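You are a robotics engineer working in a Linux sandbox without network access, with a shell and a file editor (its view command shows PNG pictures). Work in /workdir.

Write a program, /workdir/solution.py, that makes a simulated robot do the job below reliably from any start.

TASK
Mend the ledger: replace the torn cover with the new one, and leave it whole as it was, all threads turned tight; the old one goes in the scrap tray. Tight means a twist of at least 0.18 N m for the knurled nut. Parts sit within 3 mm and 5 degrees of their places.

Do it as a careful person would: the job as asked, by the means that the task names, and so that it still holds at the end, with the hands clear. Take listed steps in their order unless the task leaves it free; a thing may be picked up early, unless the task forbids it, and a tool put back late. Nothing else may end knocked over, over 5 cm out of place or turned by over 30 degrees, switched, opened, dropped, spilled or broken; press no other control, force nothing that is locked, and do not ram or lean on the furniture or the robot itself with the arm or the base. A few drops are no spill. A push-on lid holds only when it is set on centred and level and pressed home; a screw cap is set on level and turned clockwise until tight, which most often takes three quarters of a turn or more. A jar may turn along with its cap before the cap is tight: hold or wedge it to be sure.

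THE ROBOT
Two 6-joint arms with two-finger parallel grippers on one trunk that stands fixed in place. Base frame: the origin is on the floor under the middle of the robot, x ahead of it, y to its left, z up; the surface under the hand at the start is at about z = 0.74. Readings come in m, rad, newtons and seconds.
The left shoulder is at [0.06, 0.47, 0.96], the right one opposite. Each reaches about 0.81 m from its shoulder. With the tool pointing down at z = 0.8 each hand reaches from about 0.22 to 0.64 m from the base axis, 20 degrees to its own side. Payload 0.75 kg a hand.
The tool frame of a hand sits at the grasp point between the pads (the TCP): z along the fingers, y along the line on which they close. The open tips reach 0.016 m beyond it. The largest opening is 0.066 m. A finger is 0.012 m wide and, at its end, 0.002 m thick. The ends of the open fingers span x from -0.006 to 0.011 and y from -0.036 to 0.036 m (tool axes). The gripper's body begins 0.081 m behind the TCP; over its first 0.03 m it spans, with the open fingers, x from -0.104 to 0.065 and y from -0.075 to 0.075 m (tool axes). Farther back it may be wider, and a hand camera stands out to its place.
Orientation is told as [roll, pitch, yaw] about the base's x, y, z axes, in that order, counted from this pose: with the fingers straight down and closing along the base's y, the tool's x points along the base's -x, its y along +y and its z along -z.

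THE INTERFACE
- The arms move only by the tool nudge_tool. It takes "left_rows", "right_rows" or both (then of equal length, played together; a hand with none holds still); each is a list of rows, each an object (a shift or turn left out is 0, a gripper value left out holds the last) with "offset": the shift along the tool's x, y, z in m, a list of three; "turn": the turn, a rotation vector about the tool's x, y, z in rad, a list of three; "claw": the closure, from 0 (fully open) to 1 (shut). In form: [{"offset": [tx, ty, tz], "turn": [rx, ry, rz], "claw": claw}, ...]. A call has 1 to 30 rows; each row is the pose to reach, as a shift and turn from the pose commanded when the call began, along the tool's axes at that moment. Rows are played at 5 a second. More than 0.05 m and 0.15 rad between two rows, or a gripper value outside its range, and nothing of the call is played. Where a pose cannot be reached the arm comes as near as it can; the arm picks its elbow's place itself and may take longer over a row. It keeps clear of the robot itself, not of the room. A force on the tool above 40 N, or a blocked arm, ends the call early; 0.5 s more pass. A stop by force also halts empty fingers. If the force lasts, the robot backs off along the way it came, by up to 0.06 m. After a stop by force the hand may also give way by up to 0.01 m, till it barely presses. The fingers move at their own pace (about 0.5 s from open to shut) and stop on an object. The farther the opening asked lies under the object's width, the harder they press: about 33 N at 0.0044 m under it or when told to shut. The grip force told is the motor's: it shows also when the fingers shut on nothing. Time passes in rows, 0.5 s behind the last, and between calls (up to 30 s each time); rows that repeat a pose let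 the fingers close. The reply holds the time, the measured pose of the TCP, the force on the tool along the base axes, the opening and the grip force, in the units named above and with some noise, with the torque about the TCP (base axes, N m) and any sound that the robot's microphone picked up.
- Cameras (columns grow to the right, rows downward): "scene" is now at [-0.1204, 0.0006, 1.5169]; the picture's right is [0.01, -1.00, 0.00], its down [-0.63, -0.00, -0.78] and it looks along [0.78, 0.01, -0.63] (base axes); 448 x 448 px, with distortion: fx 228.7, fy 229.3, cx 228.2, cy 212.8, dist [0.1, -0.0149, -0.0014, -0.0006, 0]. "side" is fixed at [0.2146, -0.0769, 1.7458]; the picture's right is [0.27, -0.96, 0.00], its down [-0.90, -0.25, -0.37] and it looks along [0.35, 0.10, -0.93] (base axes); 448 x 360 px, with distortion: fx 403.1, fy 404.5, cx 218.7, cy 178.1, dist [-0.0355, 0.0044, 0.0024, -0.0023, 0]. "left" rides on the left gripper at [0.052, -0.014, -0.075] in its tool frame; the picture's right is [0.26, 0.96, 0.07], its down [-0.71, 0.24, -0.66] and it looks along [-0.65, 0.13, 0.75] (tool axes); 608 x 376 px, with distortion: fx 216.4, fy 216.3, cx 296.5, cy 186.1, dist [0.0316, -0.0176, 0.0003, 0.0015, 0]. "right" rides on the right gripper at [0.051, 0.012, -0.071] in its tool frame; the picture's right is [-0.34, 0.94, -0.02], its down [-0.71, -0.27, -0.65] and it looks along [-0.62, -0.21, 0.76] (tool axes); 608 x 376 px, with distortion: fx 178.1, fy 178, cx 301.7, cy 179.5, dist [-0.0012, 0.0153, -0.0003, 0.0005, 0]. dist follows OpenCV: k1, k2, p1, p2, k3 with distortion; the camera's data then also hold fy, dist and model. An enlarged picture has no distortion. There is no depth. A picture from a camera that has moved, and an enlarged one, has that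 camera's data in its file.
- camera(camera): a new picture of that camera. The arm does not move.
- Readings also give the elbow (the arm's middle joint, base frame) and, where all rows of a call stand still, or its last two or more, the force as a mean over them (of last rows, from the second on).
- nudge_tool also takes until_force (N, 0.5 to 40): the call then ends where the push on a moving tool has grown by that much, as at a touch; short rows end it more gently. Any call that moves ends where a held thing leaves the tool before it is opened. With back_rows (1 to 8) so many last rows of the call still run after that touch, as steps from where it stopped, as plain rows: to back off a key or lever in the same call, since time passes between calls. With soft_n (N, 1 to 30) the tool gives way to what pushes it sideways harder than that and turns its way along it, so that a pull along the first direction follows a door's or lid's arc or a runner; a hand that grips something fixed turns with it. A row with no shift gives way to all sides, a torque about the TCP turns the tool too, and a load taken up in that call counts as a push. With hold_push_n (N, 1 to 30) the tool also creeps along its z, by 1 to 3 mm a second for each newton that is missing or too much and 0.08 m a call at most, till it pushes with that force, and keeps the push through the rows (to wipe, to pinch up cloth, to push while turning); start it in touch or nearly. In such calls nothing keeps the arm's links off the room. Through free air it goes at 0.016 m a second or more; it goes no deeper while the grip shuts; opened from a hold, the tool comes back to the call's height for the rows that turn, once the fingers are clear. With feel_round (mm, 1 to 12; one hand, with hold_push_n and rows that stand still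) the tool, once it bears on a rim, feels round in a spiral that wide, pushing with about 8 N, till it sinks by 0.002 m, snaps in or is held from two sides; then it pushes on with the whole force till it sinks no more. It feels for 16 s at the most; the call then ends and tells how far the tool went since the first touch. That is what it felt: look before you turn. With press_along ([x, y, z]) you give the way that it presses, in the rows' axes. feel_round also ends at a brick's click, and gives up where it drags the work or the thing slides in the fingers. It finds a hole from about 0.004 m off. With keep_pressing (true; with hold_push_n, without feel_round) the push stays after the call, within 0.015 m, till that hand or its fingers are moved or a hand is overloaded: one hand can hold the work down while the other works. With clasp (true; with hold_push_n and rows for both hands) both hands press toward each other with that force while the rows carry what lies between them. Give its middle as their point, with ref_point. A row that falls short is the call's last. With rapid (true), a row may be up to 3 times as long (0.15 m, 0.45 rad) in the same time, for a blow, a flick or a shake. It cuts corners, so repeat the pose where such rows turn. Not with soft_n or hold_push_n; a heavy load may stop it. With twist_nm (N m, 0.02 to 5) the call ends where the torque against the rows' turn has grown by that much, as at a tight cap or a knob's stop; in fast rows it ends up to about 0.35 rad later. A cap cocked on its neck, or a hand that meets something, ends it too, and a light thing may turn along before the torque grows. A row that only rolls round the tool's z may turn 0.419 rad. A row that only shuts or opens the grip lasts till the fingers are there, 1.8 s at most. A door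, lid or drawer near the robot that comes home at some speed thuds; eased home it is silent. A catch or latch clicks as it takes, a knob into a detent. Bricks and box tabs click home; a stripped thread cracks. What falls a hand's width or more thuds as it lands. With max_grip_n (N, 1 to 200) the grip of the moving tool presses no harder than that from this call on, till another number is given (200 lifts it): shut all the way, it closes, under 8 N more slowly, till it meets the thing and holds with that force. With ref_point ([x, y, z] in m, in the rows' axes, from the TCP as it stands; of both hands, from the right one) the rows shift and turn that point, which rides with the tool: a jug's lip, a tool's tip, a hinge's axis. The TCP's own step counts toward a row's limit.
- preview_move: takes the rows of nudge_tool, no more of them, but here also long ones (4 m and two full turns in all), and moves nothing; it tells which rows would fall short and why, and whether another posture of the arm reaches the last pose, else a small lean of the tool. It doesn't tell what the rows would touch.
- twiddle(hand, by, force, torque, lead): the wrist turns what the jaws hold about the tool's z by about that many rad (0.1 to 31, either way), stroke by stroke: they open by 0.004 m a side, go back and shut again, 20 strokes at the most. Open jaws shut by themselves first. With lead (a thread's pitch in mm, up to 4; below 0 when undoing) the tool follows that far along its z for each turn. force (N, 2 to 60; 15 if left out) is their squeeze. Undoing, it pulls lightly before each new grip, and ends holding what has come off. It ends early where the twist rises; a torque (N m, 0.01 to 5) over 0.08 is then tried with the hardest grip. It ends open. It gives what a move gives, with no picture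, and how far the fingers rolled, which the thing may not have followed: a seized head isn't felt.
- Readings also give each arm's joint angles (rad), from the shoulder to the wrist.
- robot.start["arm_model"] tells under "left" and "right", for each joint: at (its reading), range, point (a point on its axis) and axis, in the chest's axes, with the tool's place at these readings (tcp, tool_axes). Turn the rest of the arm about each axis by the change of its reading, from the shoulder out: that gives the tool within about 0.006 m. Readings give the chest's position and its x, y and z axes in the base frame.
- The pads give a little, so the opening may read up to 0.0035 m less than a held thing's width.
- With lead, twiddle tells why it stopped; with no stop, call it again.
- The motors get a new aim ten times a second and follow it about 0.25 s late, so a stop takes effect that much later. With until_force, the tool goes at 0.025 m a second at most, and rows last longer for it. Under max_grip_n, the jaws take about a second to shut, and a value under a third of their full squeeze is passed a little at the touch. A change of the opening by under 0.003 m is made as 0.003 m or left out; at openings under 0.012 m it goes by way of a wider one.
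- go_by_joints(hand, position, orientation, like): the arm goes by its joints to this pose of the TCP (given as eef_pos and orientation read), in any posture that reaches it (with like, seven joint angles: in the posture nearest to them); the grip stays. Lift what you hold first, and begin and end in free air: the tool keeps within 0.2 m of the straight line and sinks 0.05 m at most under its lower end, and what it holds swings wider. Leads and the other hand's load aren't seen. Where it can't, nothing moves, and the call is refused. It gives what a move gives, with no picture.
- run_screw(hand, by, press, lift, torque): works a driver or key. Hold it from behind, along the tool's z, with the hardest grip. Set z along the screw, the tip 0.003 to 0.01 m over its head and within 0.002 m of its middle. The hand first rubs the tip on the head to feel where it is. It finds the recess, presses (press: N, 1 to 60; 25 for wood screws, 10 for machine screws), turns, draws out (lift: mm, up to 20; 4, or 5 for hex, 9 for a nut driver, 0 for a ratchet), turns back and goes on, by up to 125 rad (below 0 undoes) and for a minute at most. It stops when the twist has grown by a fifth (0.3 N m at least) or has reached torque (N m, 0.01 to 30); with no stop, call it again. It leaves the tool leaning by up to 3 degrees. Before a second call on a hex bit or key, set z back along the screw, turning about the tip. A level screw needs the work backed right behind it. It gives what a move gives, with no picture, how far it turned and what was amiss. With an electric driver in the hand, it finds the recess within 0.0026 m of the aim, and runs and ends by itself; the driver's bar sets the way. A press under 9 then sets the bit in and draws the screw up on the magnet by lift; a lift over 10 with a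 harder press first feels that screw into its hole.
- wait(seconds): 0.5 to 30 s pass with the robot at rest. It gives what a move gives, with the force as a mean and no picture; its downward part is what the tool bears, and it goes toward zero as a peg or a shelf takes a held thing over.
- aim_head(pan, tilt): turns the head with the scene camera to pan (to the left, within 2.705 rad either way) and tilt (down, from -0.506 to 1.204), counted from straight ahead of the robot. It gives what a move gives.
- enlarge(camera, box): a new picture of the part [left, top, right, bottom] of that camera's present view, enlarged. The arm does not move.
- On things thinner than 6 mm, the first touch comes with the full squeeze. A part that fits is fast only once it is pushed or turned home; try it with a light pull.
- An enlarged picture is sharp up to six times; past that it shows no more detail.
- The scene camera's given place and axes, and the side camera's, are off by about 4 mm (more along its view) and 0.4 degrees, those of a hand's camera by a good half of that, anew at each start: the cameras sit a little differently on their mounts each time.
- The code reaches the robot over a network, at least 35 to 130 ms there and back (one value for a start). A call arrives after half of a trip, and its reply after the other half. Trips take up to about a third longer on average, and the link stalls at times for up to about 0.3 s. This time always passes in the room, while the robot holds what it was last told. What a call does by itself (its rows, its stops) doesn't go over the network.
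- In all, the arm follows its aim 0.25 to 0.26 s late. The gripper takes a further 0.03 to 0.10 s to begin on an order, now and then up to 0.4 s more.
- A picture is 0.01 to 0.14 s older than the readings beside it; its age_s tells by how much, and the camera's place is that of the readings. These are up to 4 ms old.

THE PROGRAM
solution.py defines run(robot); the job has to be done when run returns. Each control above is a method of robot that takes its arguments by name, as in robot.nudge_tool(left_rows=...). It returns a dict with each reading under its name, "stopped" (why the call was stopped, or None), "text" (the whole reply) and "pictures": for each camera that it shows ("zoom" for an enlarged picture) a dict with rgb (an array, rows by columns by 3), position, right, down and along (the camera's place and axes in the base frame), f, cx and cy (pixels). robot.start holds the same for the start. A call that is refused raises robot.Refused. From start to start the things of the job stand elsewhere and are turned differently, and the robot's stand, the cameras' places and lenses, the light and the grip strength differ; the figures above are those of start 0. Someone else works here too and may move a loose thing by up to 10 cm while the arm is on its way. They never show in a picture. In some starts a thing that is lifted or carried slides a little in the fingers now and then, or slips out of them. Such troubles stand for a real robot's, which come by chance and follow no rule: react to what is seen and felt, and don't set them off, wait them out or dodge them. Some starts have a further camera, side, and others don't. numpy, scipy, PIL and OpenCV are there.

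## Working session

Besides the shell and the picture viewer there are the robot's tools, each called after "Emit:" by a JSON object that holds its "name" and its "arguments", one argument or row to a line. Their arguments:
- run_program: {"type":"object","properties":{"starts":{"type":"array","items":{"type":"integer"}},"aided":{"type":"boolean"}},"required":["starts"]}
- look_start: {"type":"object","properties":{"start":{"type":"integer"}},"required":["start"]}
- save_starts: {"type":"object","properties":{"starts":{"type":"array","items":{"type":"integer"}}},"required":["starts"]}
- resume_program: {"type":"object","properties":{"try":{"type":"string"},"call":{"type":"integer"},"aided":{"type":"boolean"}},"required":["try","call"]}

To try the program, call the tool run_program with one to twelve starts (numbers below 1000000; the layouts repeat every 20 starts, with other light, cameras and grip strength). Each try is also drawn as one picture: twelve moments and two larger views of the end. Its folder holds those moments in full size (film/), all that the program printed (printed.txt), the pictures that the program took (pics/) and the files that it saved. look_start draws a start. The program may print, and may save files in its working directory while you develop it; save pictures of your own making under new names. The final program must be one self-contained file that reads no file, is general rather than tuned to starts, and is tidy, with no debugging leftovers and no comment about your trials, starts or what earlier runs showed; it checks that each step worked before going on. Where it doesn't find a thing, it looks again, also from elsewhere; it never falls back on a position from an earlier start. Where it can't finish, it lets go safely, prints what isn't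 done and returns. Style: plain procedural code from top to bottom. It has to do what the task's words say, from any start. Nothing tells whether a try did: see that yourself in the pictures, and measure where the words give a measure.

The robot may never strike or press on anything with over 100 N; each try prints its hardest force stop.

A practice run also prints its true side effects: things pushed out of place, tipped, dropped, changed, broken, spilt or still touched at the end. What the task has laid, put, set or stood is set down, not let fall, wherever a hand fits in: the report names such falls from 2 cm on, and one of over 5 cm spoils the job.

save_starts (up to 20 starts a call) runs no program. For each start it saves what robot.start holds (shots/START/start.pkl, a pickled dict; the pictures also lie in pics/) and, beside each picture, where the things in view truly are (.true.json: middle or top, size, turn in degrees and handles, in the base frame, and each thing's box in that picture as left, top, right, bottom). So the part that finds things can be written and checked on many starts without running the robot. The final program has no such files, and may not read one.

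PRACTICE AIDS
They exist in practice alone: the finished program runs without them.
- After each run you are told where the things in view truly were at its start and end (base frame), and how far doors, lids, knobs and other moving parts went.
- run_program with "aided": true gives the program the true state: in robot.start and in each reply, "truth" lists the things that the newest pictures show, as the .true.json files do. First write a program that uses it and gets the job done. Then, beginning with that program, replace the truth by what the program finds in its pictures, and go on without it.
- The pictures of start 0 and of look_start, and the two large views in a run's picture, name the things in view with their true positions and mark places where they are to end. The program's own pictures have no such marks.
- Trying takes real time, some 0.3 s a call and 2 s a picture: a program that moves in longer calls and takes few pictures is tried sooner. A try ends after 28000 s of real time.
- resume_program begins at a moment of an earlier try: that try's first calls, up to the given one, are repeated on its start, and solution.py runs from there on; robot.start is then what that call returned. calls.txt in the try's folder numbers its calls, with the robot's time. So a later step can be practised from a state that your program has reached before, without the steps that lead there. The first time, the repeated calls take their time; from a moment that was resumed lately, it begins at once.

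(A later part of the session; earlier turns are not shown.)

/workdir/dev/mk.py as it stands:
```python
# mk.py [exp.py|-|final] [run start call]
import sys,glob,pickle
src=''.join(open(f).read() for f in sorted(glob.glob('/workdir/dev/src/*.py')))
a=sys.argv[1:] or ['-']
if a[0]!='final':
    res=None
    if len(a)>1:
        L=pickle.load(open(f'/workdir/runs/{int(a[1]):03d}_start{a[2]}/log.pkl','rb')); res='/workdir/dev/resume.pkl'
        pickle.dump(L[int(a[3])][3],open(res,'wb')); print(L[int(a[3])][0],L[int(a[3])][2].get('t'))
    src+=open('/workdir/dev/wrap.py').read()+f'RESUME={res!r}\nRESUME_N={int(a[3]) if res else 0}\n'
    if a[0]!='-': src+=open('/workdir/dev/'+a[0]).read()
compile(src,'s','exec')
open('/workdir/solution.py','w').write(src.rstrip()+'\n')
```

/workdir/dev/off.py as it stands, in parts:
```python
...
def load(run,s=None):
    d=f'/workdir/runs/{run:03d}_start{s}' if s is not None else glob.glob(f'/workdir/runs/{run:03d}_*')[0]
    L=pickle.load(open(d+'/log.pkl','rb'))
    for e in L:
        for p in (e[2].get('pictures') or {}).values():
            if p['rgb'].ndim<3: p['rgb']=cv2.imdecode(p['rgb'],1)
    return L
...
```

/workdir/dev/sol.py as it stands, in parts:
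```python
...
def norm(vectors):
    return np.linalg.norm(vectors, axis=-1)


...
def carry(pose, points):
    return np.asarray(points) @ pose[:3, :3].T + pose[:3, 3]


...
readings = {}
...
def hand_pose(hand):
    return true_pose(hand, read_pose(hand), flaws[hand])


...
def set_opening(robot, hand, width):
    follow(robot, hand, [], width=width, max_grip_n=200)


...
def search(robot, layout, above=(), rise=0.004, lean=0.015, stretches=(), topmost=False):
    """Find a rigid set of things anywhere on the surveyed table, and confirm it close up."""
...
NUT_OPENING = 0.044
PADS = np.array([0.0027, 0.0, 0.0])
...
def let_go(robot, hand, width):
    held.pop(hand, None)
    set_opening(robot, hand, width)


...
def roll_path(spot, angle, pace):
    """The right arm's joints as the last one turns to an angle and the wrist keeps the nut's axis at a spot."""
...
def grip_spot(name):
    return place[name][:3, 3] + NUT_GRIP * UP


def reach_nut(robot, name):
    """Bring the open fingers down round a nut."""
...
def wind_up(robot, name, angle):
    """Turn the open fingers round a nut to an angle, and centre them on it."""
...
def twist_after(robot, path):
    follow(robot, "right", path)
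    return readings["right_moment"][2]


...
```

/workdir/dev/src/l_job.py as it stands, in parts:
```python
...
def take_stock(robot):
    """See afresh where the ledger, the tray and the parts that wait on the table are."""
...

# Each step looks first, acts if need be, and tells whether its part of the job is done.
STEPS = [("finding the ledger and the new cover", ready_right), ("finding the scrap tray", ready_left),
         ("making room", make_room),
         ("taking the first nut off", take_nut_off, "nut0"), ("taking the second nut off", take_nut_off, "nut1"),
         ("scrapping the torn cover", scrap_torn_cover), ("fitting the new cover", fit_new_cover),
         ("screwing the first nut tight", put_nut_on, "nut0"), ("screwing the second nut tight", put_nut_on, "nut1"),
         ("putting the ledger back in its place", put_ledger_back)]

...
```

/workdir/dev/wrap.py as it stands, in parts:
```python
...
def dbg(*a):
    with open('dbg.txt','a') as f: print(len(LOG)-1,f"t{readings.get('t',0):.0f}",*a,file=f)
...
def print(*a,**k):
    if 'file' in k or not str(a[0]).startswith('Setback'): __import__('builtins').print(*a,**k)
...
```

```bash
cd /workdir/dev; cat vt.py; cat > vb.py <<'E'
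# vb.py run start regex : per call wrist angle, moment, true nut yaws relative to the ledger
from lib import *
import re
r,s=map(int,sys.argv[1:3]); L=load(r,s); pat=sys.argv[3]; a,b=map(int,sys.argv[4:6]) if len(sys.argv)>4 else (0,10**6)
for i,(n,kw,rep,_) in enumerate(L):
    if n=='old' or not a<=i<=b: continue
    who=rep.get('who','')
    if n=='nudge_tool' and re.search(pat,who):
        T=rep.get('truth') or []
        B=[t for t in T if t['name']=='back board']; N=[t for t in T if t['name']=='knurled nut']
        print(i,who.split('>')[-1][:8],'q',rep['right_joint angles'][6],'Mz',rep['right_moment'][2],'F',np.round(rep['right_ft_force']).astype(int),'w',round(rep['right_gripper_width']*1e3,1),[(b_['yaw'],b_['centre'][:2]) for b_ in B],[t['yaw'] for t in N])
E
python vb.py 55 201 'twist_after' 930 1068
```

```text
from lib import *
r=int(sys.argv[1]); import glob
for s in sys.argv[2:] or [d.split('start')[1] for d in sorted(glob.glob(f'/workdir/runs/{r:03d}_*'))]:
    L=load(r,int(s)); seq=[]; n=0
    for i,(nm,kw,rep,_) in enumerate(L):
        who=rep.get('who','')
        if who.endswith('tighten>twist_after'): seq.append((rep['right_joint angles'][6],rep['right_moment'][2],rep['right_gripper_width']*1e3,rep['right_grasp_force']))
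        elif who.endswith('put_nut_on>stroke>spin'): n+=(rep['right_joint angles'][6]+2.85)/5.7
        elif seq and 'tighten' not in who:
            a=np.array(seq); d=np.diff(a[:,0]); print(s,i,f'fast {n:.1f} slow {d[(d>0)&(a[1:,3]>5)].sum()/5.7:.2f} drag {np.median(a[:,1]):.2f} grip {a[-1,3]:.0f} w {a[-8:,2].min():.1f}-{a[-8:,2].max():.1f}',' '.join(f"{'+' if dd>.1 else ''}{m*100:.0f}" for m,dd in zip(a[-14:,1],np.r_[0,d][-14:]))); seq=[]; n=0
944 twist_af q 2.808 Mz -0.14 F [-2 -1  0] w 44.5 [(-115.0, [0.437, -0.158])] [133.0, 72.0]
945 twist_af q 2.77 Mz -0.12 F [-3 -3  1] w 44.5 [(-115.0, [0.437, -0.158])] [133.0, 72.0]
946 twist_af q 2.719 Mz -0.02 F [-5 -4  1] w 44.5 [(-115.0, [0.437, -0.158])] [133.0, 72.0]
947 twist_af q 2.672 Mz -0.15 F [-1 -2 -2] w 44.5 [(-115.0, [0.437, -0.158])] [133.0, 72.0]
948 twist_af q 2.625 Mz -0.09 F [-6 -3  1] w 44.5 [(-115.0, [0.437, -0.158])] [133.0, 72.0]
949 twist_af q 2.573 Mz -0.04 F [ 1  2 -2] w 44.5 [(-115.0, [0.437, -0.158])] [133.0, 72.0]
950 twist_af q 2.536 Mz -0.09 F [ 0 -1  1] w 44.5 [(-115.0, [0.437, -0.158])] [133.0, 72.0]
951 twist_af q 2.485 Mz -0.05 F [-4 -4  2] w 44.5 [(-115.0, [0.437, -0.158])] [133.0, 72.0]
952 twist_af q 2.438 Mz -0.12 F [0 1 1] w 44.5 [(-115.0, [0.437, -0.158])] [133.0, 72.0]
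953 twist_af q 2.393 Mz -0.16 F [-6 -5  2] w 44.5 [(-115.0, [0.437, -0.158])] [133.0, 72.0]
954 twist_af q 2.349 Mz -0.1 F [2 1 3] w 44.5 [(-115.0, [0.437, -0.158])] [133.0, 72.0]
956 twist_af q 2.314 Mz -0.3 F [-1 -1 -1] w 27.6 [(-115.0, [0.435, -0.158])] [135.0, 72.0]
957 twist_af q 2.276 Mz -0.32 F [-1 -1  0] w 27.6 [(-115.0, [0.435, -0.158])] [137.0, 72.0]
958 twist_af q 2.232 Mz -0.26 F [ 3  2 -1] w 27.6 [(-115.0, [0.435, -0.158])] [140.0, 72.0]
959 twist_af q 2.196 Mz -0.26 F [-4 -3 -1] w 27.6 [(-115.0, [0.435, -0.158])] [142.0, 72.0]
960 twist_af q 2.15 Mz -0.21 F [0 0 0] w 27.6 [(-115.0, [0.435, -0.158])] [144.0, 72.0]
961 twist_af q 2.107 Mz -0.16 F [2 2 0] w 27.6 [(-115.0, [0.435, -0.158])] [147.0, 72.0]
962 twist_af q 2.075 Mz -0.18 F [-5 -5  0] w 27.6 [(-114.0, [0.435, -0.158])] [149.0, 73.0]
963 twist_af q 2.03 Mz -0.07 F [-5 -5  1] w 27.6 [(-114.0, [0.435, -0.158])] [151.0, 73.0]
964 twist_af q 1.997 Mz -0.17 F [2 3 1] w 27.6 [(-114.0, [0.435, -0.158])] [153.0, 73.0]
965 twist_af q 1.951 Mz -0.21 F [3 3 0] w 27.6 [(-114.0, [0.435, -0.158])] [156.0, 73.0]
966 twist_af q 1.916 Mz -0.24 F [5 4 0] w 27.6 [(-114.0, [0.435, -0.158])] [158.0, 73.0]
967 twist_af q 1.869 Mz -0.19 F [4 4 0] w 27.6 [(-114.0, [0.435, -0.158])] [161.0, 73.0]
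968 twist_af q 1.834 Mz -0.22 F [2 1 1] w 27.6 [(-114.0, [0.435, -0.158])] [163.0, 73.0]
969 twist_af q 1.792 Mz -0.2 F [4 3 1] w 27.6 [(-114.0, [0.435, -0.158])] [165.0, 73.0]
970 twist_af q 1.758 Mz -0.16 F [ 0 -2  1] w 27.6 [(-114.0, [0.435, -0.158])] [167.0, 73.0]
971 twist_af q 1.714 Mz -0.06 F [-1 -2  1] w 27.6 [(-114.0, [0.435, -0.158])] [170.0, 73.0]
972 twist_af q 1.677 Mz -0.18 F [6 5 2] w 27.6 [(-114.0, [0.435, -0.158])] [172.0, 73.0]
973 twist_af q 1.627 Mz -0.18 F [ 0  1 -6] w 27.6 [(-114.0, [0.435, -0.158])] [175.0, 73.0]
974 twist_af q 1.59 Mz -0.17 F [ 0  0 -4] w 27.6 [(-114.0, [0.435, -0.158])] [177.0, 73.0]
975 twist_af q 1.555 Mz -0.17 F [ 1  1 -4] w 27.6 [(-114.0, [0.435, -0.158])] [179.0, 73.0]
976 twist_af q 1.511 Mz -0.14 F [ 0  2 -4] w 27.6 [(-114.0, [0.435, -0.159])] [-179.0, 73.0]
977 twist_af q 1.473 Mz -0.14 F [ 2  2 -4] w 27.6 [(-114.0, [0.435, -0.159])] [-177.0, 73.0]
978 twist_af q 1.442 Mz -0.23 F [ 1  0 -4] w 27.6 [(-114.0, [0.435, -0.159])] [-175.0, 73.0]
979 twist_af q 1.407 Mz -0.08 F [ 1  1 -3] w 27.6 [(-114.0, [0.435, -0.159])] [-172.0, 73.0]
980 twist_af q 1.354 Mz -0.07 F [-1 -2  0] w 27.4 [(-114.0, [0.435, -0.159])] [-170.0, 73.0]
981 twist_af q 1.323 Mz -0.19 F [-3 -4 -1] w 27.4 [(-114.0, [0.435, -0.159])] [-168.0, 73.0]
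982 twist_af q 1.281 Mz -0.08 F [4 4 0] w 27.4 [(-114.0, [0.435, -0.159])] [-165.0, 73.0]
983 twist_af q 1.239 Mz -0.15 F [2 1 0] w 27.4 [(-114.0, [0.435, -0.159])] [-163.0, 73.0]
984 twist_af q 1.213 Mz -0.22 F [3 2 0] w 27.4 [(-114.0, [0.435, -0.159])] [-161.0, 73.0]
985 twist_af q 1.164 Mz -0.08 F [-3 -4  0] w 27.4 [(-114.0, [0.435, -0.159])] [-158.0, 73.0]
986 twist_af q 1.127 Mz -0.11 F [-4 -4  0] w 27.4 [(-114.0, [0.435, -0.159])] [-156.0, 73.0]
987 twist_af q 1.08 Mz -0.12 F [-1 -1  0] w 27.4 [(-114.0, [0.435, -0.159])] [-154.0, 73.0]
988 twist_af q 1.044 Mz -0.07 F [0 0 0] w 27.4 [(-114.0, [0.435, -0.159])] [-152.0, 73.0]
989 twist_af q 1.007 Mz -0.07 F [-2 -3  1] w 27.4 [(-114.0, [0.435, -0.159])] [-150.0, 73.0]
990 twist_af q 0.97 Mz -0.09 F [-2 -1  0] w 27.4 [(-114.0, [0.435, -0.159])] [-147.0, 73.0]
991 twist_af q 0.929 Mz -0.17 F [2 2 0] w 27.4 [(-114.0, [0.434, -0.159])] [-145.0, 73.0]
992 twist_af q 0.892 Mz -0.12 F [-4 -4  0] w 27.4 [(-114.0, [0.434, -0.159])] [-143.0, 73.0]
993 twist_af q 0.843 Mz -0.1 F [4 4 0] w 27.4 [(-114.0, [0.434, -0.159])] [-140.0, 73.0]
1019 twist_af q 2.808 Mz -0.17 F [-2  0 -1] w 44.5 [(-114.0, [0.434, -0.159])] [-140.0, 73.0]
1020 twist_af q 2.768 Mz -0.08 F [ 8  4 -2] w 44.5 [(-114.0, [0.434, -0.159])] [-140.0, 73.0]
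1021 twist_af q 2.726 Mz -0.15 F [ 2  0 -5] w 44.5 [(-114.0, [0.434, -0.159])] [-140.0, 73.0]
1022 twist_af q 2.674 Mz -0.05 F [ 7  4 -2] w 44.5 [(-114.0, [0.434, -0.159])] [-140.0, 73.0]
1023 twist_af q 2.628 Mz -0.15 F [ 8  4 -2] w 44.5 [(-114.0, [0.434, -0.159])] [-140.0, 73.0]
1024 twist_af q 2.578 Mz -0.09 F [-2  0 -2] w 44.5 [(-114.0, [0.434, -0.159])] [-140.0, 73.0]
1025 twist_af q 2.534 Mz -0.15 F [ 8  4 -2] w 44.5 [(-114.0, [0.434, -0.159])] [-140.0, 73.0]
1026 twist_af q 2.487 Mz -0.03 F [-6 -2 -1] w 44.5 [(-114.0, [0.434, -0.159])] [-140.0, 73.0]
1027 twist_af q 2.44 Mz -0.1 F [ 9  5 -3] w 44.5 [(-114.0, [0.434, -0.159])] [-140.0, 73.0]
1028 twist_af q 2.396 Mz -0.16 F [ 1  0 -4] w 44.5 [(-114.0, [0.434, -0.159])] [-140.0, 73.0]
1029 twist_af q 2.351 Mz -0.18 F [ 8  5 -2] w 44.5 [(-114.0, [0.434, -0.159])] [-140.0, 73.0]
1031 twist_af q 2.323 Mz -0.37 F [-1  0  1] w 27.9 [(-114.0, [0.435, -0.159])] [-140.0, 73.0]
1032 twist_af q 2.279 Mz -0.36 F [7 4 1] w 27.8 [(-114.0, [0.435, -0.159])] [-140.0, 73.0]
1033 twist_af q 2.232 Mz -0.21 F [-8 -4 -4] w 27.6 [(-114.0, [0.435, -0.159])] [-140.0, 73.0]
1034 twist_af q 2.196 Mz -0.19 F [2 2 1] w 27.4 [(-114.0, [0.435, -0.159])] [-140.0, 73.0]
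1035 twist_af q 2.162 Mz -0.47 F [5 4 0] w 27.4 [(-114.0, [0.435, -0.159])] [-140.0, 73.0]
1036 twist_af q 2.133 Mz -0.53 F [-6 -2  0] w 27.4 [(-114.0, [0.435, -0.159])] [-140.0, 73.0]
1037 twist_af q 2.082 Mz -0.4 F [-12  -6   1] w 27.4 [(-114.0, [0.435, -0.159])] [-140.0, 76.0]
1038 twist_af q 2.046 Mz -0.47 F [ 9  7 -3] w 27.4 [(-114.0, [0.435, -0.159])] [-140.0, 77.0]
1039 twist_af q 2.007 Mz -0.49 F [3 1 1] w 27.4 [(-114.0, [0.435, -0.159])] [-140.0, 80.0]
1040 twist_af q 1.969 Mz -0.47 F [3 2 0] w 27.4 [(-114.0, [0.435, -0.159])] [-140.0, 82.0]
1041 twist_af q 1.925 Mz -0.43 F [ 4  4 -2] w 27.4 [(-114.0, [0.435, -0.159])] [-140.0, 84.0]
1042 twist_af q 1.887 Mz -0.37 F [-2  0  0] w 27.4 [(-114.0, [0.435, -0.159])] [-140.0, 87.0]
1043 twist_af q 1.845 Mz -0.36 F [-2 -1 -1] w 27.4 [(-114.0, [0.435, -0.159])] [-140.0, 89.0]
1044 twist_af q 1.806 Mz -0.32 F [-6 -4  0] w 27.4 [(-114.0, [0.435, -0.159])] [-140.0, 91.0]
1045 twist_af q 1.765 Mz -0.32 F [4 2 0] w 27.4 [(-114.0, [0.435, -0.159])] [-140.0, 94.0]
1046 twist_af q 1.728 Mz -0.3 F [-3 -1  0] w 27.4 [(-114.0, [0.435, -0.159])] [-140.0, 96.0]
1047 twist_af q 1.686 Mz -0.29 F [-2 -1 -1] w 27.4 [(-114.0, [0.435, -0.159])] [-140.0, 98.0]
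1048 twist_af q 1.641 Mz -0.18 F [-9 -4  0] w 27.4 [(-114.0, [0.435, -0.159])] [-140.0, 101.0]
1049 twist_af q 1.611 Mz -0.24 F [1 1 0] w 27.4 [(-114.0, [0.435, -0.159])] [-140.0, 102.0]
1050 twist_af q 1.569 Mz -0.23 F [2 1 0] w 27.4 [(-114.0, [0.435, -0.159])] [-140.0, 105.0]
1051 twist_af q 1.518 Mz -0.17 F [4 1 1] w 27.4 [(-114.0, [0.435, -0.159])] [-140.0, 108.0]
1052 twist_af q 1.489 Mz -0.25 F [8 4 1] w 27.4 [(-114.0, [0.435, -0.159])] [-140.0, 109.0]
1053 twist_af q 1.443 Mz -0.23 F [9 4 2] w 27.4 [(-114.0, [0.435, -0.159])] [-140.0, 112.0]
1054 twist_af q 1.398 Mz -0.14 F [4 2 0] w 27.4 [(-114.0, [0.435, -0.159])] [-140.0, 115.0]
1055 twist_af q 1.36 Mz -0.13 F [0 0 0] w 27.4 [(-114.0, [0.435, -0.159])] [-140.0, 117.0]
1056 twist_af q 1.326 Mz -0.18 F [7 4 0] w 27.4 [(-114.0, [0.435, -0.159])] [-140.0, 119.0]
1057 twist_af q 1.288 Mz -0.08 F [-2  0  0] w 27.4 [(-114.0, [0.435, -0.159])] [-140.0, 121.0]
1058 twist_af q 1.243 Mz -0.12 F [10  6  0] w 27.4 [(-114.0, [0.435, -0.159])] [-140.0, 124.0]
1059 twist_af q 1.208 Mz -0.14 F [4 2 1] w 27.4 [(-114.0, [0.435, -0.159])] [-140.0, 126.0]
1060 twist_af q 1.164 Mz -0.12 F [6 4 0] w 27.4 [(-114.0, [0.435, -0.159])] [-140.0, 128.0]
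1061 twist_af q 1.129 Mz -0.11 F [4 2 0] w 27.4 [(-114.0, [0.435, -0.159])] [-140.0, 130.0]
1062 twist_af q 1.089 Mz -0.07 F [-5 -4  0] w 27.4 [(-114.0, [0.435, -0.159])] [-140.0, 132.0]
1063 twist_af q 1.049 Mz -0.15 F [-3 -2 -1] w 27.4 [(-114.0, [0.435, -0.159])] [-140.0, 135.0]
1064 twist_af q 1.004 Mz -0.11 F [6 5 1] w 27.4 [(-114.0, [0.435, -0.159])] [-140.0, 137.0]
1065 twist_af q 0.967 Mz -0.19 F [-7 -3  0] w 27.4 [(-114.0, [0.435, -0.159])] [-140.0, 139.0]
1066 twist_af q 0.927 Mz -0.08 F [-5 -2  1] w 27.4 [(-114.0, [0.435, -0.16])] [-140.0, 142.0]
1067 twist_af q 0.888 Mz -0.14 F [-7 -4  2] w 27.4 [(-114.0, [0.435, -0.16])] [-140.0, 144.0]
1068 twist_af q 0.85 Mz -0.12 F [-5 -2  2] w 27.4 [(-114.0, [0.435, -0.16])] [-140.0, 146.0]
```

```bash
cd /workdir/dev; python vb.py 55 201 'tighten' 645 665; echo; python vb.py 55 201 'tighten' 893 910; echo;  python vb.py 55 209 'tighten' 595 612; echo; python vb.py 55 209 'twist_after' 864 882; echo; python vb.py 55 209 'tighten' 803 818;
```

```text
645 twist_af q -1.536 Mz 0.17 F [ 0 -1  0] w 27.9 [(-113.0, [0.439, -0.155])] [-134.0, 59.0]
646 twist_af q -1.356 Mz 0.19 F [-1  0 -1] w 27.9 [(-113.0, [0.439, -0.155])] [-144.0, 59.0]
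647 twist_af q -1.175 Mz 0.11 F [-1  0  0] w 27.9 [(-113.0, [0.439, -0.155])] [-154.0, 59.0]
648 twist_af q -0.998 Mz 0.11 F [-1  0  0] w 27.9 [(-113.0, [0.439, -0.155])] [-164.0, 59.0]
649 twist_af q -0.819 Mz 0.13 F [2 2 0] w 27.9 [(-113.0, [0.439, -0.155])] [-174.0, 59.0]
650 twist_af q -0.637 Mz 0.08 F [ 0 -2  1] w 27.9 [(-113.0, [0.439, -0.155])] [175.0, 59.0]
651 twist_af q -0.461 Mz 0.22 F [-1 -1  0] w 27.9 [(-113.0, [0.439, -0.155])] [165.0, 59.0]
652 twist_af q -0.274 Mz 0.18 F [3 2 0] w 27.9 [(-113.0, [0.439, -0.155])] [155.0, 59.0]
653 twist_af q -0.094 Mz 0.3 F [3 4 0] w 27.9 [(-113.0, [0.439, -0.155])] [146.0, 59.0]
654 twist_af q -0.037 Mz 0.26 F [ 9  8 -4] w 27.8 [(-113.0, [0.439, -0.155])] [146.0, 59.0]
655 twist_af q 0.024 Mz 0.21 F [-6 -7  0] w 27.6 [(-113.0, [0.439, -0.155])] [146.0, 59.0]
656 twist_af q 0.089 Mz 0.34 F [ 1  0 -1] w 27.4 [(-113.0, [0.439, -0.155])] [144.0, 59.0]
657 twist_af q 0.136 Mz 0.44 F [-1 -1  1] w 27.4 [(-113.0, [0.439, -0.155])] [142.0, 59.0]
658 twist_af q 0.206 Mz 0.43 F [-6 -7  1] w 27.4 [(-113.0, [0.439, -0.155])] [139.0, 59.0]
659 tighten q 0.312 Mz 0.61 F [2 2 0] w 27.4 [(-113.0, [0.439, -0.155])] [135.0, 59.0]
660 set_open q 0.312 Mz -0.01 F [ 0  0 -2] w 44.5 [(-113.0, [0.439, -0.155])] [135.0, 59.0]

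893 twist_af q -0.991 Mz 0.08 F [2 1 2] w 27.9 [(-114.0, [0.437, -0.158])] [133.0, 145.0]
894 twist_af q -0.81 Mz 0.13 F [7 3 1] w 27.9 [(-114.0, [0.437, -0.158])] [133.0, 134.0]
895 twist_af q -0.632 Mz 0.11 F [1 1 0] w 27.9 [(-114.0, [0.437, -0.158])] [133.0, 124.0]
896 twist_af q -0.452 Mz 0.12 F [5 2 1] w 27.9 [(-114.0, [0.437, -0.158])] [133.0, 114.0]
897 twist_af q -0.272 Mz 0.12 F [0 1 0] w 27.9 [(-114.0, [0.437, -0.158])] [133.0, 104.0]
898 twist_af q -0.094 Mz 0.09 F [1 1 0] w 27.9 [(-114.0, [0.437, -0.158])] [133.0, 93.0]
899 twist_af q 0.093 Mz 0.18 F [2 1 1] w 27.9 [(-114.0, [0.437, -0.158])] [133.0, 83.0]
900 twist_af q 0.253 Mz 0.37 F [7 3 0] w 27.9 [(-114.0, [0.437, -0.158])] [133.0, 74.0]
901 twist_af q 0.319 Mz 0.42 F [4 2 0] w 28.1 [(-114.0, [0.437, -0.158])] [133.0, 73.0]
902 twist_af q 0.384 Mz 0.41 F [-6 -3 -2] w 27.9 [(-114.0, [0.437, -0.158])] [133.0, 72.0]
903 tighten q 0.504 Mz 0.19 F [ 5  2 -1] w 27.6 [(-115.0, [0.437, -0.158])] [133.0, 72.0]
904 set_open q 0.508 Mz -0.01 F [ 5  3 -2] w 44.5 [(-115.0, [0.437, -0.158])] [133.0, 72.0]

595 twist_af q -0.801 Mz 0.05 F [2 1 0] w 25.4 [(-96.0, [0.464, -0.134])] [-161.0, 98.0]
596 twist_af q -0.627 Mz 0.15 F [-5 -6 -1] w 25.4 [(-96.0, [0.464, -0.135])] [-171.0, 98.0]
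597 twist_af q -0.443 Mz 0.08 F [2 2 2] w 25.4 [(-96.0, [0.464, -0.135])] [178.0, 98.0]
598 twist_af q -0.265 Mz 0.06 F [3 2 0] w 25.4 [(-96.0, [0.464, -0.135])] [168.0, 98.0]
599 twist_af q -0.091 Mz 0.11 F [-1 -2 -2] w 25.2 [(-96.0, [0.464, -0.135])] [158.0, 98.0]
600 twist_af q 0.096 Mz 0.13 F [-1 -2 -1] w 25.2 [(-97.0, [0.463, -0.135])] [147.0, 98.0]
601 twist_af q 0.272 Mz 0.21 F [1 1 0] w 25.2 [(-97.0, [0.463, -0.135])] [137.0, 98.0]
602 twist_af q 0.456 Mz 0.25 F [1 0 0] w 25.2 [(-97.0, [0.463, -0.134])] [127.0, 98.0]
603 twist_af q 0.501 Mz 0.42 F [-3 -5 -2] w 25.2 [(-97.0, [0.463, -0.134])] [124.0, 98.0]
604 twist_af q 0.567 Mz 0.36 F [8 5 0] w 25.2 [(-97.0, [0.463, -0.134])] [120.0, 98.0]
605 twist_af q 0.623 Mz 0.4 F [ 3  1 -1] w 25.2 [(-97.0, [0.463, -0.134])] [117.0, 98.0]
606 tighten q 0.744 Mz 0.42 F [-3 -2 -1] w 25.2 [(-101.0, [0.464, -0.137])] [111.0, 98.0]
607 set_open q 0.749 Mz -0.01 F [-2 -1  0] w 44.4 [(-101.0, [0.464, -0.137])] [111.0, 98.0]

864 twist_af q 2.393 Mz -0.06 F [0 1 1] w 43.9 [(-103.0, [0.464, -0.14])] [109.0, 43.0]
865 twist_af q 2.347 Mz -0.08 F [-2 -2  0] w 43.9 [(-103.0, [0.464, -0.14])] [109.0, 43.0]
867 twist_af q 2.304 Mz -0.17 F [-2 -1  0] w 25.2 [(-103.0, [0.464, -0.14])] [109.0, 43.0]
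868 twist_af q 2.267 Mz -0.32 F [4 4 1] w 25.2 [(-103.0, [0.464, -0.14])] [109.0, 43.0]
869 twist_af q 2.225 Mz -0.35 F [ 2  2 -3] w 25.2 [(-103.0, [0.464, -0.14])] [111.0, 43.0]
870 twist_af q 2.185 Mz -0.24 F [-5 -3  0] w 25.2 [(-103.0, [0.464, -0.14])] [114.0, 43.0]
871 twist_af q 2.142 Mz -0.17 F [-3 -2  0] w 25.2 [(-103.0, [0.464, -0.14])] [116.0, 43.0]
872 twist_af q 2.103 Mz -0.15 F [-3 -2  0] w 25.2 [(-103.0, [0.464, -0.14])] [118.0, 43.0]
873 twist_af q 2.061 Mz -0.17 F [-2 -3  0] w 25.2 [(-103.0, [0.464, -0.14])] [121.0, 43.0]
874 twist_af q 2.026 Mz -0.18 F [6 4 2] w 25.2 [(-103.0, [0.464, -0.14])] [123.0, 43.0]
875 twist_af q 1.988 Mz -0.14 F [-6 -5  0] w 25.2 [(-103.0, [0.464, -0.14])] [125.0, 43.0]
876 twist_af q 1.948 Mz -0.1 F [-5 -4  0] w 25.2 [(-103.0, [0.464, -0.14])] [127.0, 43.0]
877 twist_af q 1.908 Mz -0.14 F [-5 -4  1] w 25.2 [(-103.0, [0.464, -0.14])] [130.0, 43.0]
878 twist_af q 1.869 Mz -0.12 F [3 1 0] w 25.2 [(-103.0, [0.464, -0.14])] [132.0, 43.0]
879 twist_af q 1.833 Mz -0.2 F [-5 -4  0] w 25.2 [(-103.0, [0.464, -0.14])] [134.0, 43.0]
880 twist_af q 1.791 Mz -0.1 F [0 0 0] w 25.2 [(-103.0, [0.464, -0.14])] [136.0, 43.0]
881 twist_af q 1.751 Mz -0.12 F [ 0 -1 -1] w 25.2 [(-103.0, [0.464, -0.14])] [139.0, 43.0]
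882 twist_af q 1.716 Mz -0.08 F [-2 -1  2] w 25.2 [(-103.0, [0.464, -0.14])] [141.0, 43.0]

803 twist_af q -0.087 Mz 0.09 F [9 6 1] w 25.0 [(-102.0, [0.464, -0.139])] [110.0, 112.0]
804 twist_af q 0.103 Mz 0.08 F [-4 -3  0] w 25.0 [(-102.0, [0.464, -0.139])] [110.0, 101.0]
805 twist_af q 0.274 Mz 0.06 F [8 6 0] w 25.0 [(-102.0, [0.464, -0.139])] [110.0, 92.0]
806 twist_af q 0.457 Mz 0.16 F [-7 -3  0] w 25.0 [(-103.0, [0.464, -0.139])] [109.0, 81.0]
807 twist_af q 0.635 Mz 0.07 F [5 4 0] w 25.0 [(-103.0, [0.464, -0.139])] [110.0, 71.0]
808 twist_af q 0.812 Mz 0.11 F [0 1 1] w 25.0 [(-103.0, [0.464, -0.139])] [110.0, 61.0]
809 twist_af q 0.991 Mz 0.24 F [5 3 2] w 25.0 [(-102.0, [0.464, -0.139])] [110.0, 51.0]
810 twist_af q 1.045 Mz 0.39 F [11  6 -1] w 25.0 [(-102.0, [0.464, -0.139])] [110.0, 48.0]
811 twist_af q 1.105 Mz 0.35 F [-12  -6   1] w 25.0 [(-103.0, [0.464, -0.14])] [109.0, 45.0]
812 twist_af q 1.162 Mz 0.52 F [11  6  0] w 25.0 [(-103.0, [0.464, -0.14])] [109.0, 43.0]
813 set_open q 1.161 Mz -0.05 F [-1 -1 -1] w 43.9 [(-103.0, [0.464, -0.14])] [109.0, 43.0]
```

```bash
cd /workdir/dev; ls -d /workdir/runs/*/log.pkl | wc -l; cat > vr.py <<'E'
# vr.py runs : net twist against the true angle before the final one, per nut
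from lib import *
import glob
rows={0:[],1:[]}; ends={0:[],1:[]}
for r in map(int,sys.argv[1:]):
  for d in sorted(glob.glob(f'/workdir/runs/{r:03d}_*/log.pkl')):
    s=int(d.split('start')[1].split('/')[0]); L=pickle.load(open(d,'rb')); seq=[]; k=0
    for i,(nm,kw,rep,st) in enumerate(L):
        who=rep.get('who','')
        if nm=='nudge_tool' and (who.endswith('tighten>twist_after') or who.endswith('tighten')):
            T=rep.get('truth') or []; B=[t for t in T if t['name'] in('back board','new cover')]; N=[t for t in T if t['name']=='knurled nut']
            if not B or not N: continue
            n=min(N,key=lambda t:np.linalg.norm(np.array(t['centre'])-rep['right_eef_pos']))
            seq.append((n['yaw']-B[0]['yaw'],rep['right_moment'][2],rep['right_grasp_force'],B[0]['yaw'],rep['right_joint angles'][6]))
        elif seq and 'tighten' not in who:
            a=np.array(seq); seq=[]; a=a[a[:,2]>5]
            if len(a)<20 or k>1: k+=1; continue
            ang=np.degrees(np.unwrap(np.radians(a[:,0]))); ang-=ang[-1]
            base=np.mean(a[(ang>60)&(ang<600),1]); moving=np.r_[1,np.diff(ang)<-1.5]>0
            rows[k]+=list(zip(ang[moving],a[moving,1]-base)); 
            m=(ang<45)&moving; best=None
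            for z in np.arange(6,60,1.):
                x=np.maximum(z-ang[(ang<80)&moving],0); y=a[(ang<80)&moving,1]-base; c=x@y/(x@x+1e-9); e=((y-c*x)**2).sum()
                if best is None or e<best[0]: best=(e,z,c*z)
            ends[k].append(best[1:]); print(r,s,k,f'base {base:.2f} ramp {best[1]:.0f} end {best[2]:.2f} ledger {a[-1,3]-a[-8,3]:.0f}',end=' | ' if k==0 else '\n'); k+=1
print()
for k in rows:
    a=np.array(rows[k]); print(k,[f'{a[(a[:,0]>=b)&(a[:,0]<b+4),1].mean():.2f}' for b in range(0,52,4)],np.median(ends[k],0))
E
python vr.py 49 52 55
```

```text
175
49 64 0 base 0.13 ramp 28 end 0.34 ledger -1 | 49 64 1 base 0.12 ramp 15 end 0.35 ledger 0
49 71 0 base 0.12 ramp 25 end 0.44 ledger 0 | 49 71 1 base 0.13 ramp 22 end 0.44 ledger 0
49 72 0 base 0.13 ramp 56 end 0.26 ledger 0 | 49 72 1 base 0.12 ramp 45 end 0.03 ledger -6
49 73 0 base 0.13 ramp 24 end 0.38 ledger 0 | 49 73 1 base 0.13 ramp 13 end 0.41 ledger 0
49 74 0 base 0.14 ramp 35 end 0.35 ledger 0 | 49 74 1 base 0.15 ramp 23 end 0.32 ledger -1
49 75 0 base 0.13 ramp 17 end 0.31 ledger 0 | 49 75 1 base 0.12 ramp 9 end 0.39 ledger 0
49 76 0 base 0.13 ramp 42 end 0.35 ledger -1 | 49 76 1 base 0.16 ramp 15 end 0.29 ledger 0
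49 77 0 base 0.14 ramp 33 end 0.33 ledger 0 | 49 77 1 base 0.13 ramp 14 end 0.35 ledger 0
49 78 0 base 0.15 ramp 25 end 0.39 ledger 0 | 49 78 1 base 0.14 ramp 12 end 0.35 ledger 0
49 79 0 base 0.12 ramp 24 end 0.33 ledger 0 | 49 79 1 base 0.11 ramp 13 end 0.39 ledger 0
52 80 0 base 0.13 ramp 42 end 0.35 ledger 0 | 52 80 1 base 0.13 ramp 16 end 0.36 ledger 0
52 81 0 base 0.17 ramp 35 end 0.28 ledger -1 | 52 81 1 base 0.15 ramp 11 end 0.38 ledger 0
52 82 0 base 0.12 ramp 36 end 0.28 ledger 0 | 52 82 1 base 0.12 ramp 13 end 0.35 ledger 0
52 83 0 base 0.10 ramp 23 end 0.41 ledger 0 | 52 83 1 base 0.12 ramp 16 end 0.36 ledger 0
52 84 0 base 0.13 ramp 31 end 0.32 ledger -1 | 52 84 1 base 0.13 ramp 21 end 0.38 ledger 0
52 85 0 base 0.14 ramp 51 end 0.28 ledger 0 | 52 85 1 base 0.15 ramp 19 end 0.38 ledger 0
52 86 0 base 0.13 ramp 27 end 0.37 ledger -1 | 52 86 1 base 0.15 ramp 18 end 0.37 ledger 0
52 87 0 base 0.13 ramp 32 end 0.30 ledger 0 | 52 87 1 base 0.13 ramp 25 end 0.35 ledger 0
52 88 0 base 0.14 ramp 17 end 0.33 ledger 0 | 52 88 1 base 0.14 ramp 8 end 0.44 ledger 0
52 89 0 base 0.12 ramp 31 end 0.36 ledger 0 | 52 89 1 base 0.12 ramp 18 end 0.33 ledger 0
55 200 0 base 0.13 ramp 47 end 0.29 ledger 0 | 55 200 1 base 0.13 ramp 15 end 0.40 ledger 0
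55 201 0 base 0.16 ramp 16 end 0.43 ledger 0 | 55 201 1 base 0.16 ramp 11 end 0.23 ledger -1
55 209 0 base 0.14 ramp 29 end 0.29 ledger -5 | 55 209 1 base 0.13 ramp 10 end 0.36 ledger -1

0 ['0.35', '0.27', '0.21', '0.16', '0.13', '0.09', '0.08', '0.05', '0.03', '0.05', '0.00', '0.01', '0.00'] [31.      0.3331]
1 ['0.34', '0.21', '0.14', '0.07', '0.05', '0.00', '-0.02', '-0.01', '-0.01', '-0.00', '-0.03', '0.01', '-0.02'] [15.      0.3631]
```

```bash
cd /workdir/dev; python vt.py 49 72; n=$(python vt.py 49 72 | tail -1 | awk '{print $2}'); python vb.py 49 72 'tighten' $((n-16)) $((n+1)); cat src/h_handling.py; grep -n "def draw_near" -A32 src/i_room.py
```

```text
72 722 fast 4.0 slow 3.07 drag 0.12 grip 33 w 24.4-25.0 9 10 20 +19 +20 +31 30 28 35 21 24 22 37 36
72 907 fast 4.0 slow 1.92 drag 0.12 grip 24 w 0.0-43.9 +13 +20 +18 +20 +22 +18 +17 15 14 12 13 14 13 10
72 1025 fast 0.0 slow 1.43 drag 0.16 grip 31 w 24.6-25.0 +10 +7 +12 +16 +31 41 37 37 38 32 27 17 32 45
1009 twist_af q -1.159 Mz 0.1 F [0 0 0] w 25.0 [(-121.0, [0.421, -0.069])] [-82.0, -80.0]
1010 twist_af q -0.983 Mz 0.07 F [1 0 0] w 25.0 [(-121.0, [0.421, -0.069])] [-82.0, -90.0]
1011 twist_af q -0.806 Mz 0.12 F [ 3  3 -1] w 25.0 [(-121.0, [0.421, -0.069])] [-82.0, -100.0]
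1012 twist_af q -0.623 Mz 0.16 F [-3 -4  0] w 25.0 [(-121.0, [0.421, -0.069])] [-82.0, -111.0]
1013 twist_af q -0.45 Mz 0.31 F [6 6 2] w 25.0 [(-121.0, [0.421, -0.069])] [-82.0, -121.0]
1014 twist_af q -0.391 Mz 0.41 F [10  7 -3] w 25.0 [(-121.0, [0.421, -0.069])] [-82.0, -124.0]
1015 twist_af q -0.326 Mz 0.37 F [-8 -9  2] w 25.0 [(-121.0, [0.421, -0.069])] [-82.0, -127.0]
1016 twist_af q -0.272 Mz 0.37 F [ 4  3 -3] w 25.0 [(-121.0, [0.421, -0.069])] [-82.0, -129.0]
1017 twist_af q -0.211 Mz 0.38 F [6 4 0] w 25.0 [(-121.0, [0.421, -0.069])] [-82.0, -129.0]
1018 twist_af q -0.148 Mz 0.32 F [4 3 0] w 25.0 [(-121.0, [0.421, -0.069])] [-82.0, -129.0]
1019 twist_af q -0.084 Mz 0.27 F [0 0 0] w 24.8 [(-121.0, [0.421, -0.069])] [-82.0, -129.0]
1020 twist_af q -0.024 Mz 0.17 F [-3 -3  0] w 24.6 [(-121.0, [0.421, -0.069])] [-82.0, -129.0]
1021 twist_af q 0.026 Mz 0.32 F [-4 -5  0] w 24.6 [(-121.0, [0.421, -0.069])] [-82.0, -129.0]
1022 twist_af q 0.084 Mz 0.45 F [-8 -6  0] w 24.6 [(-121.0, [0.421, -0.069])] [-82.0, -129.0]
1023 tighten q 0.211 Mz 0.54 F [-2 -3  0] w 24.6 [(-122.0, [0.423, -0.068])] [-84.0, -134.0]
1024 set_open q 0.213 Mz 0.03 F [-3 -2  0] w 43.5 [(-122.0, [0.423, -0.068])] [-84.0, -134.0]

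# ---------------------------------------------------------------- handling

CARRY_HEIGHT = 0.105
SPINE_OPENING = 0.047
NUT_GRIP = 0.0195
NUT_OPENING = 0.044
PADS = np.array([0.0027, 0.0, 0.0])


def sees(robot, hand, names, doubt=0.004, rise=0.0005, lean=0.003, widest=1, enough=0.5):
    """Tells whether things show near their known place in a new picture from the hand, and corrects that place."""
    middle = at(*corners_of(names).mean(0)) @ about(z=yaw_of(place[names[0]]))
    ways = freedom(middle, (doubt, doubt, rise), (lean, lean, 0.03))
    places, share = best_fit(steady_view(robot, hand), names, ways, widest)
    if share > enough:
        accept(places)
    return share > enough


def look(robot, hand, names, **doubts):
    """Check and correct the place of things from a hand, if need be from a little farther off."""
    if not sees(robot, hand, names, **doubts):
        glide(robot, hand, within_reach(hand, hand_pose(hand) @ at(0.02, 0, -0.03)))
        if not sees(robot, hand, names, **doubts):
            raise Trouble(f"the {LABELS[names[0]]} isn't where it was")


def brass_view(robot, points):
    """A close view from the right hand that shows only hues, which the glints on brass hardly change."""
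    act(robot.wait, seconds=0.5)
    view = snap(robot, "right", points)
    view["tone"] += 5 - view["tone"].mean(-1, keepdims=True)
    for key in ("tone", "clear"):
        view[key] = cv2.resize(view[key], None, fx=1 / 3, fy=1 / 3, interpolation=cv2.INTER_AREA)
    view["focal"], view["middle"] = view["focal"] / 3, (view["middle"] - 1) / 3
    return view


def see_brass(robot, name, doubt=0.003):
    """Check and correct the place of a nut or a post in the right hand's view; its height only if that is far off."""
    margins = 1.5 * doubt * block(-1, 1, -1, 1, 0, 0)
    view = brass_view(robot, np.vstack([corners_of([name]) + margin for margin in margins]))
    places, share, count = fit([view], [name], freedom(place[name], (doubt, doubt, 0.002)), place)
    if share < 0.42 or count < 2.5:
        raise Trouble(f"the {LABELS[name]} isn't where it should be")
    rise = places[name][2, 3] - place[name][2, 3]
    if name.startswith("nut"):
        place[name] = at(z=rise - np.clip(rise, -0.0025, 0.0018)) @ place[name]
    was, now = corners_of([name]).mean(0), corners_of([name], places).mean(0)
    for part in book if name in book else [name]:
        place[part] = at(*shadow(now, view["pose"][:3, 3], was[2]) - was[:2]) @ place[part]


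def raised(pose, height=CARRY_HEIGHT):
    """The pose, at least this high over the table."""
    return at(z=max(table["height"] + height - pose[2, 3], 0)) @ pose


def move_over(robot, hand, pose):
    """Up, across and down to a pose."""
    if overreach(hand, raised(pose)) > 0.013:
        raise Trouble(f"the work lies beyond the {hand} hand's reach")
    if hand in held:
        glide(robot, hand, raised(hand_pose(hand)), raised(pose), pose, pace=0.016)
        return
    withdraw(robot, hand)
    travel(robot, hand, raised(pose, 0.13))
    glide(robot, hand, pose)


def note_grip(hand, name):
    held[hand] = (name, inv(hand_pose(hand)) @ place[name])


def grip(robot, hand, name):
    """Shut the fingers on a nut or a cover's spine."""
    set_opening(robot, hand, 0)
    check_grip(hand, name)
    note_grip(hand, name)


def has_grip(hand, name):
    width = (0.0258 if name.startswith("nut") else 0.0325) * size[name][0]
    return abs(opening(hand) - width) < 0.004


def check_grip(hand, name):
    if not has_grip(hand, name):
        raise Trouble(f"the fingers don't have the {LABELS[name]}")


def let_go(robot, hand, width):
    held.pop(hand, None)
    set_opening(robot, hand, width)


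def holding_at(hand, pose):
    """The hand's pose that gives what it holds this pose."""
    return pose @ inv(held[hand][1])


def nut_over(spot):
    """The right hand's pose that brings the underside of the nut in it to a spot."""
    return facing("right", spot) @ at(*-held["right"][1][:3, 3])


def touch_down(robot, hand, pose):
    """Lower the hand to a pose and on, till what it holds bears on something."""
    glide(robot, hand, at(z=0.006) @ pose, pace=0.008)
    for depth in np.arange(0.003, 0.016, 0.003):
        goal = at(z=-depth) @ pose
        creep(robot, hand, goal)
        if miss_of(hand, goal)[2] < -0.0022:
            follow(robot, hand, [])
            return
    raise Trouble(f"nothing bears the {LABELS[held[hand][0]]}")


def circle_down(robot, seat, first, last, radius, twist=0.0):
    """Sink from one height over a seat to another in widening circles, so that a hole finds its post."""
    turns = [at(share * radius * np.cos(k), share * radius * np.sin(k), first + share * (last - first))
             @ seat @ about(z=twist * np.sin(0.6 * k)) for k, share in enumerate(np.linspace(0.15, 1, 22))]
    creep(robot, "right", *turns, at(z=last - 0.0005) @ seat, pace=0.004)


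def roll_path(spot, angle, pace):
    """The right arm's joints as the last one turns to an angle and the wrist keeps the nut's axis at a spot."""
    pivot = held["right"][1][:3, 3] if "right" in held else PADS
    joints, start = joints_for("right", read_pose("right")), hand_pose("right")
    effect = leverage("right", joints)[:3, [1, 3, 4]]
    drift = spot - carry(start, pivot)
    drift[2] *= abs(drift[2]) > 0.0015
    turn, path = angle - joints[5], []
    for share in np.linspace(0, 1, int(abs(turn) / pace) + 2)[1:]:
        orbit = carry(start @ about(z=share * turn), pivot) - carry(start, pivot)
        shoulder, swing, pitch = np.linalg.solve(effect, share * drift - orbit)
        path.append(joints + (0, shoulder, 0, swing, pitch, share * turn))
    return path


def spin(robot, spot, angle, **options):
    return follow(robot, "right", roll_path(spot, angle, 0.36), rapid=True, **options)
```

```bash
cd /workdir/dev; cp -r src src_bak54; python - <<'E'
p='src/l_job.py'; s=open(p).read()
old='''         ("putting the ledger back in its place", put_ledger_back)]'''
new='''         ("retightening the first nut", put_nut_on, "nut0"), ("retightening the second nut", put_nut_on, "nut1"),
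'''+old
assert s.count(old)==1; s=s.replace(old,new)
old='''# Each step looks first, acts if need be, and tells whether its part of the job is done.
'''
s=s.replace(old,old+'''# Both nuts press on one stack, so tightening one eases the other: they get a second round.
''')
open(p,'w').write(s)
E
cat > exp_probe.py <<'E'
def _rel():
    T=TRUTH['t']; B=[t for t in T if t['name'] in('back board','new cover')]; N=[t for t in T if t['name']=='knurled nut']
    return min(N,key=lambda t:norm(np.array(t['centre'])-readings['right_eef_pos']))['yaw']-B[0]['yaw']
def probe(robot,name):
    take_stock(robot); reach_nut(robot,name); wind_up(robot,name,-1.0)
    drags=[twist_after(robot,[j]) for j in roll_path(grip_spot(name),-0.5,0.03)]
    set_opening(robot,'right',0); a=_rel(); out=[]
    for j in roll_path(carry(hand_pose('right'),PADS),0.2,0.03):
        m=twist_after(robot,[j])-np.mean(drags); d=(a-_rel()+180)%360-180; out.append(f'{m*100:.0f}/{d:.0f}')
        if d>=4: break
    dbg('PROBE',name,round(np.mean(drags),2),*out)
    let_go(robot,'right',NUT_OPENING); return True
STEPS[-1:-1]=[('probe',probe,'nut0'),('probe',probe,'nut1')]
E
python mk.py exp_probe.py
```

```text
(no output)
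```

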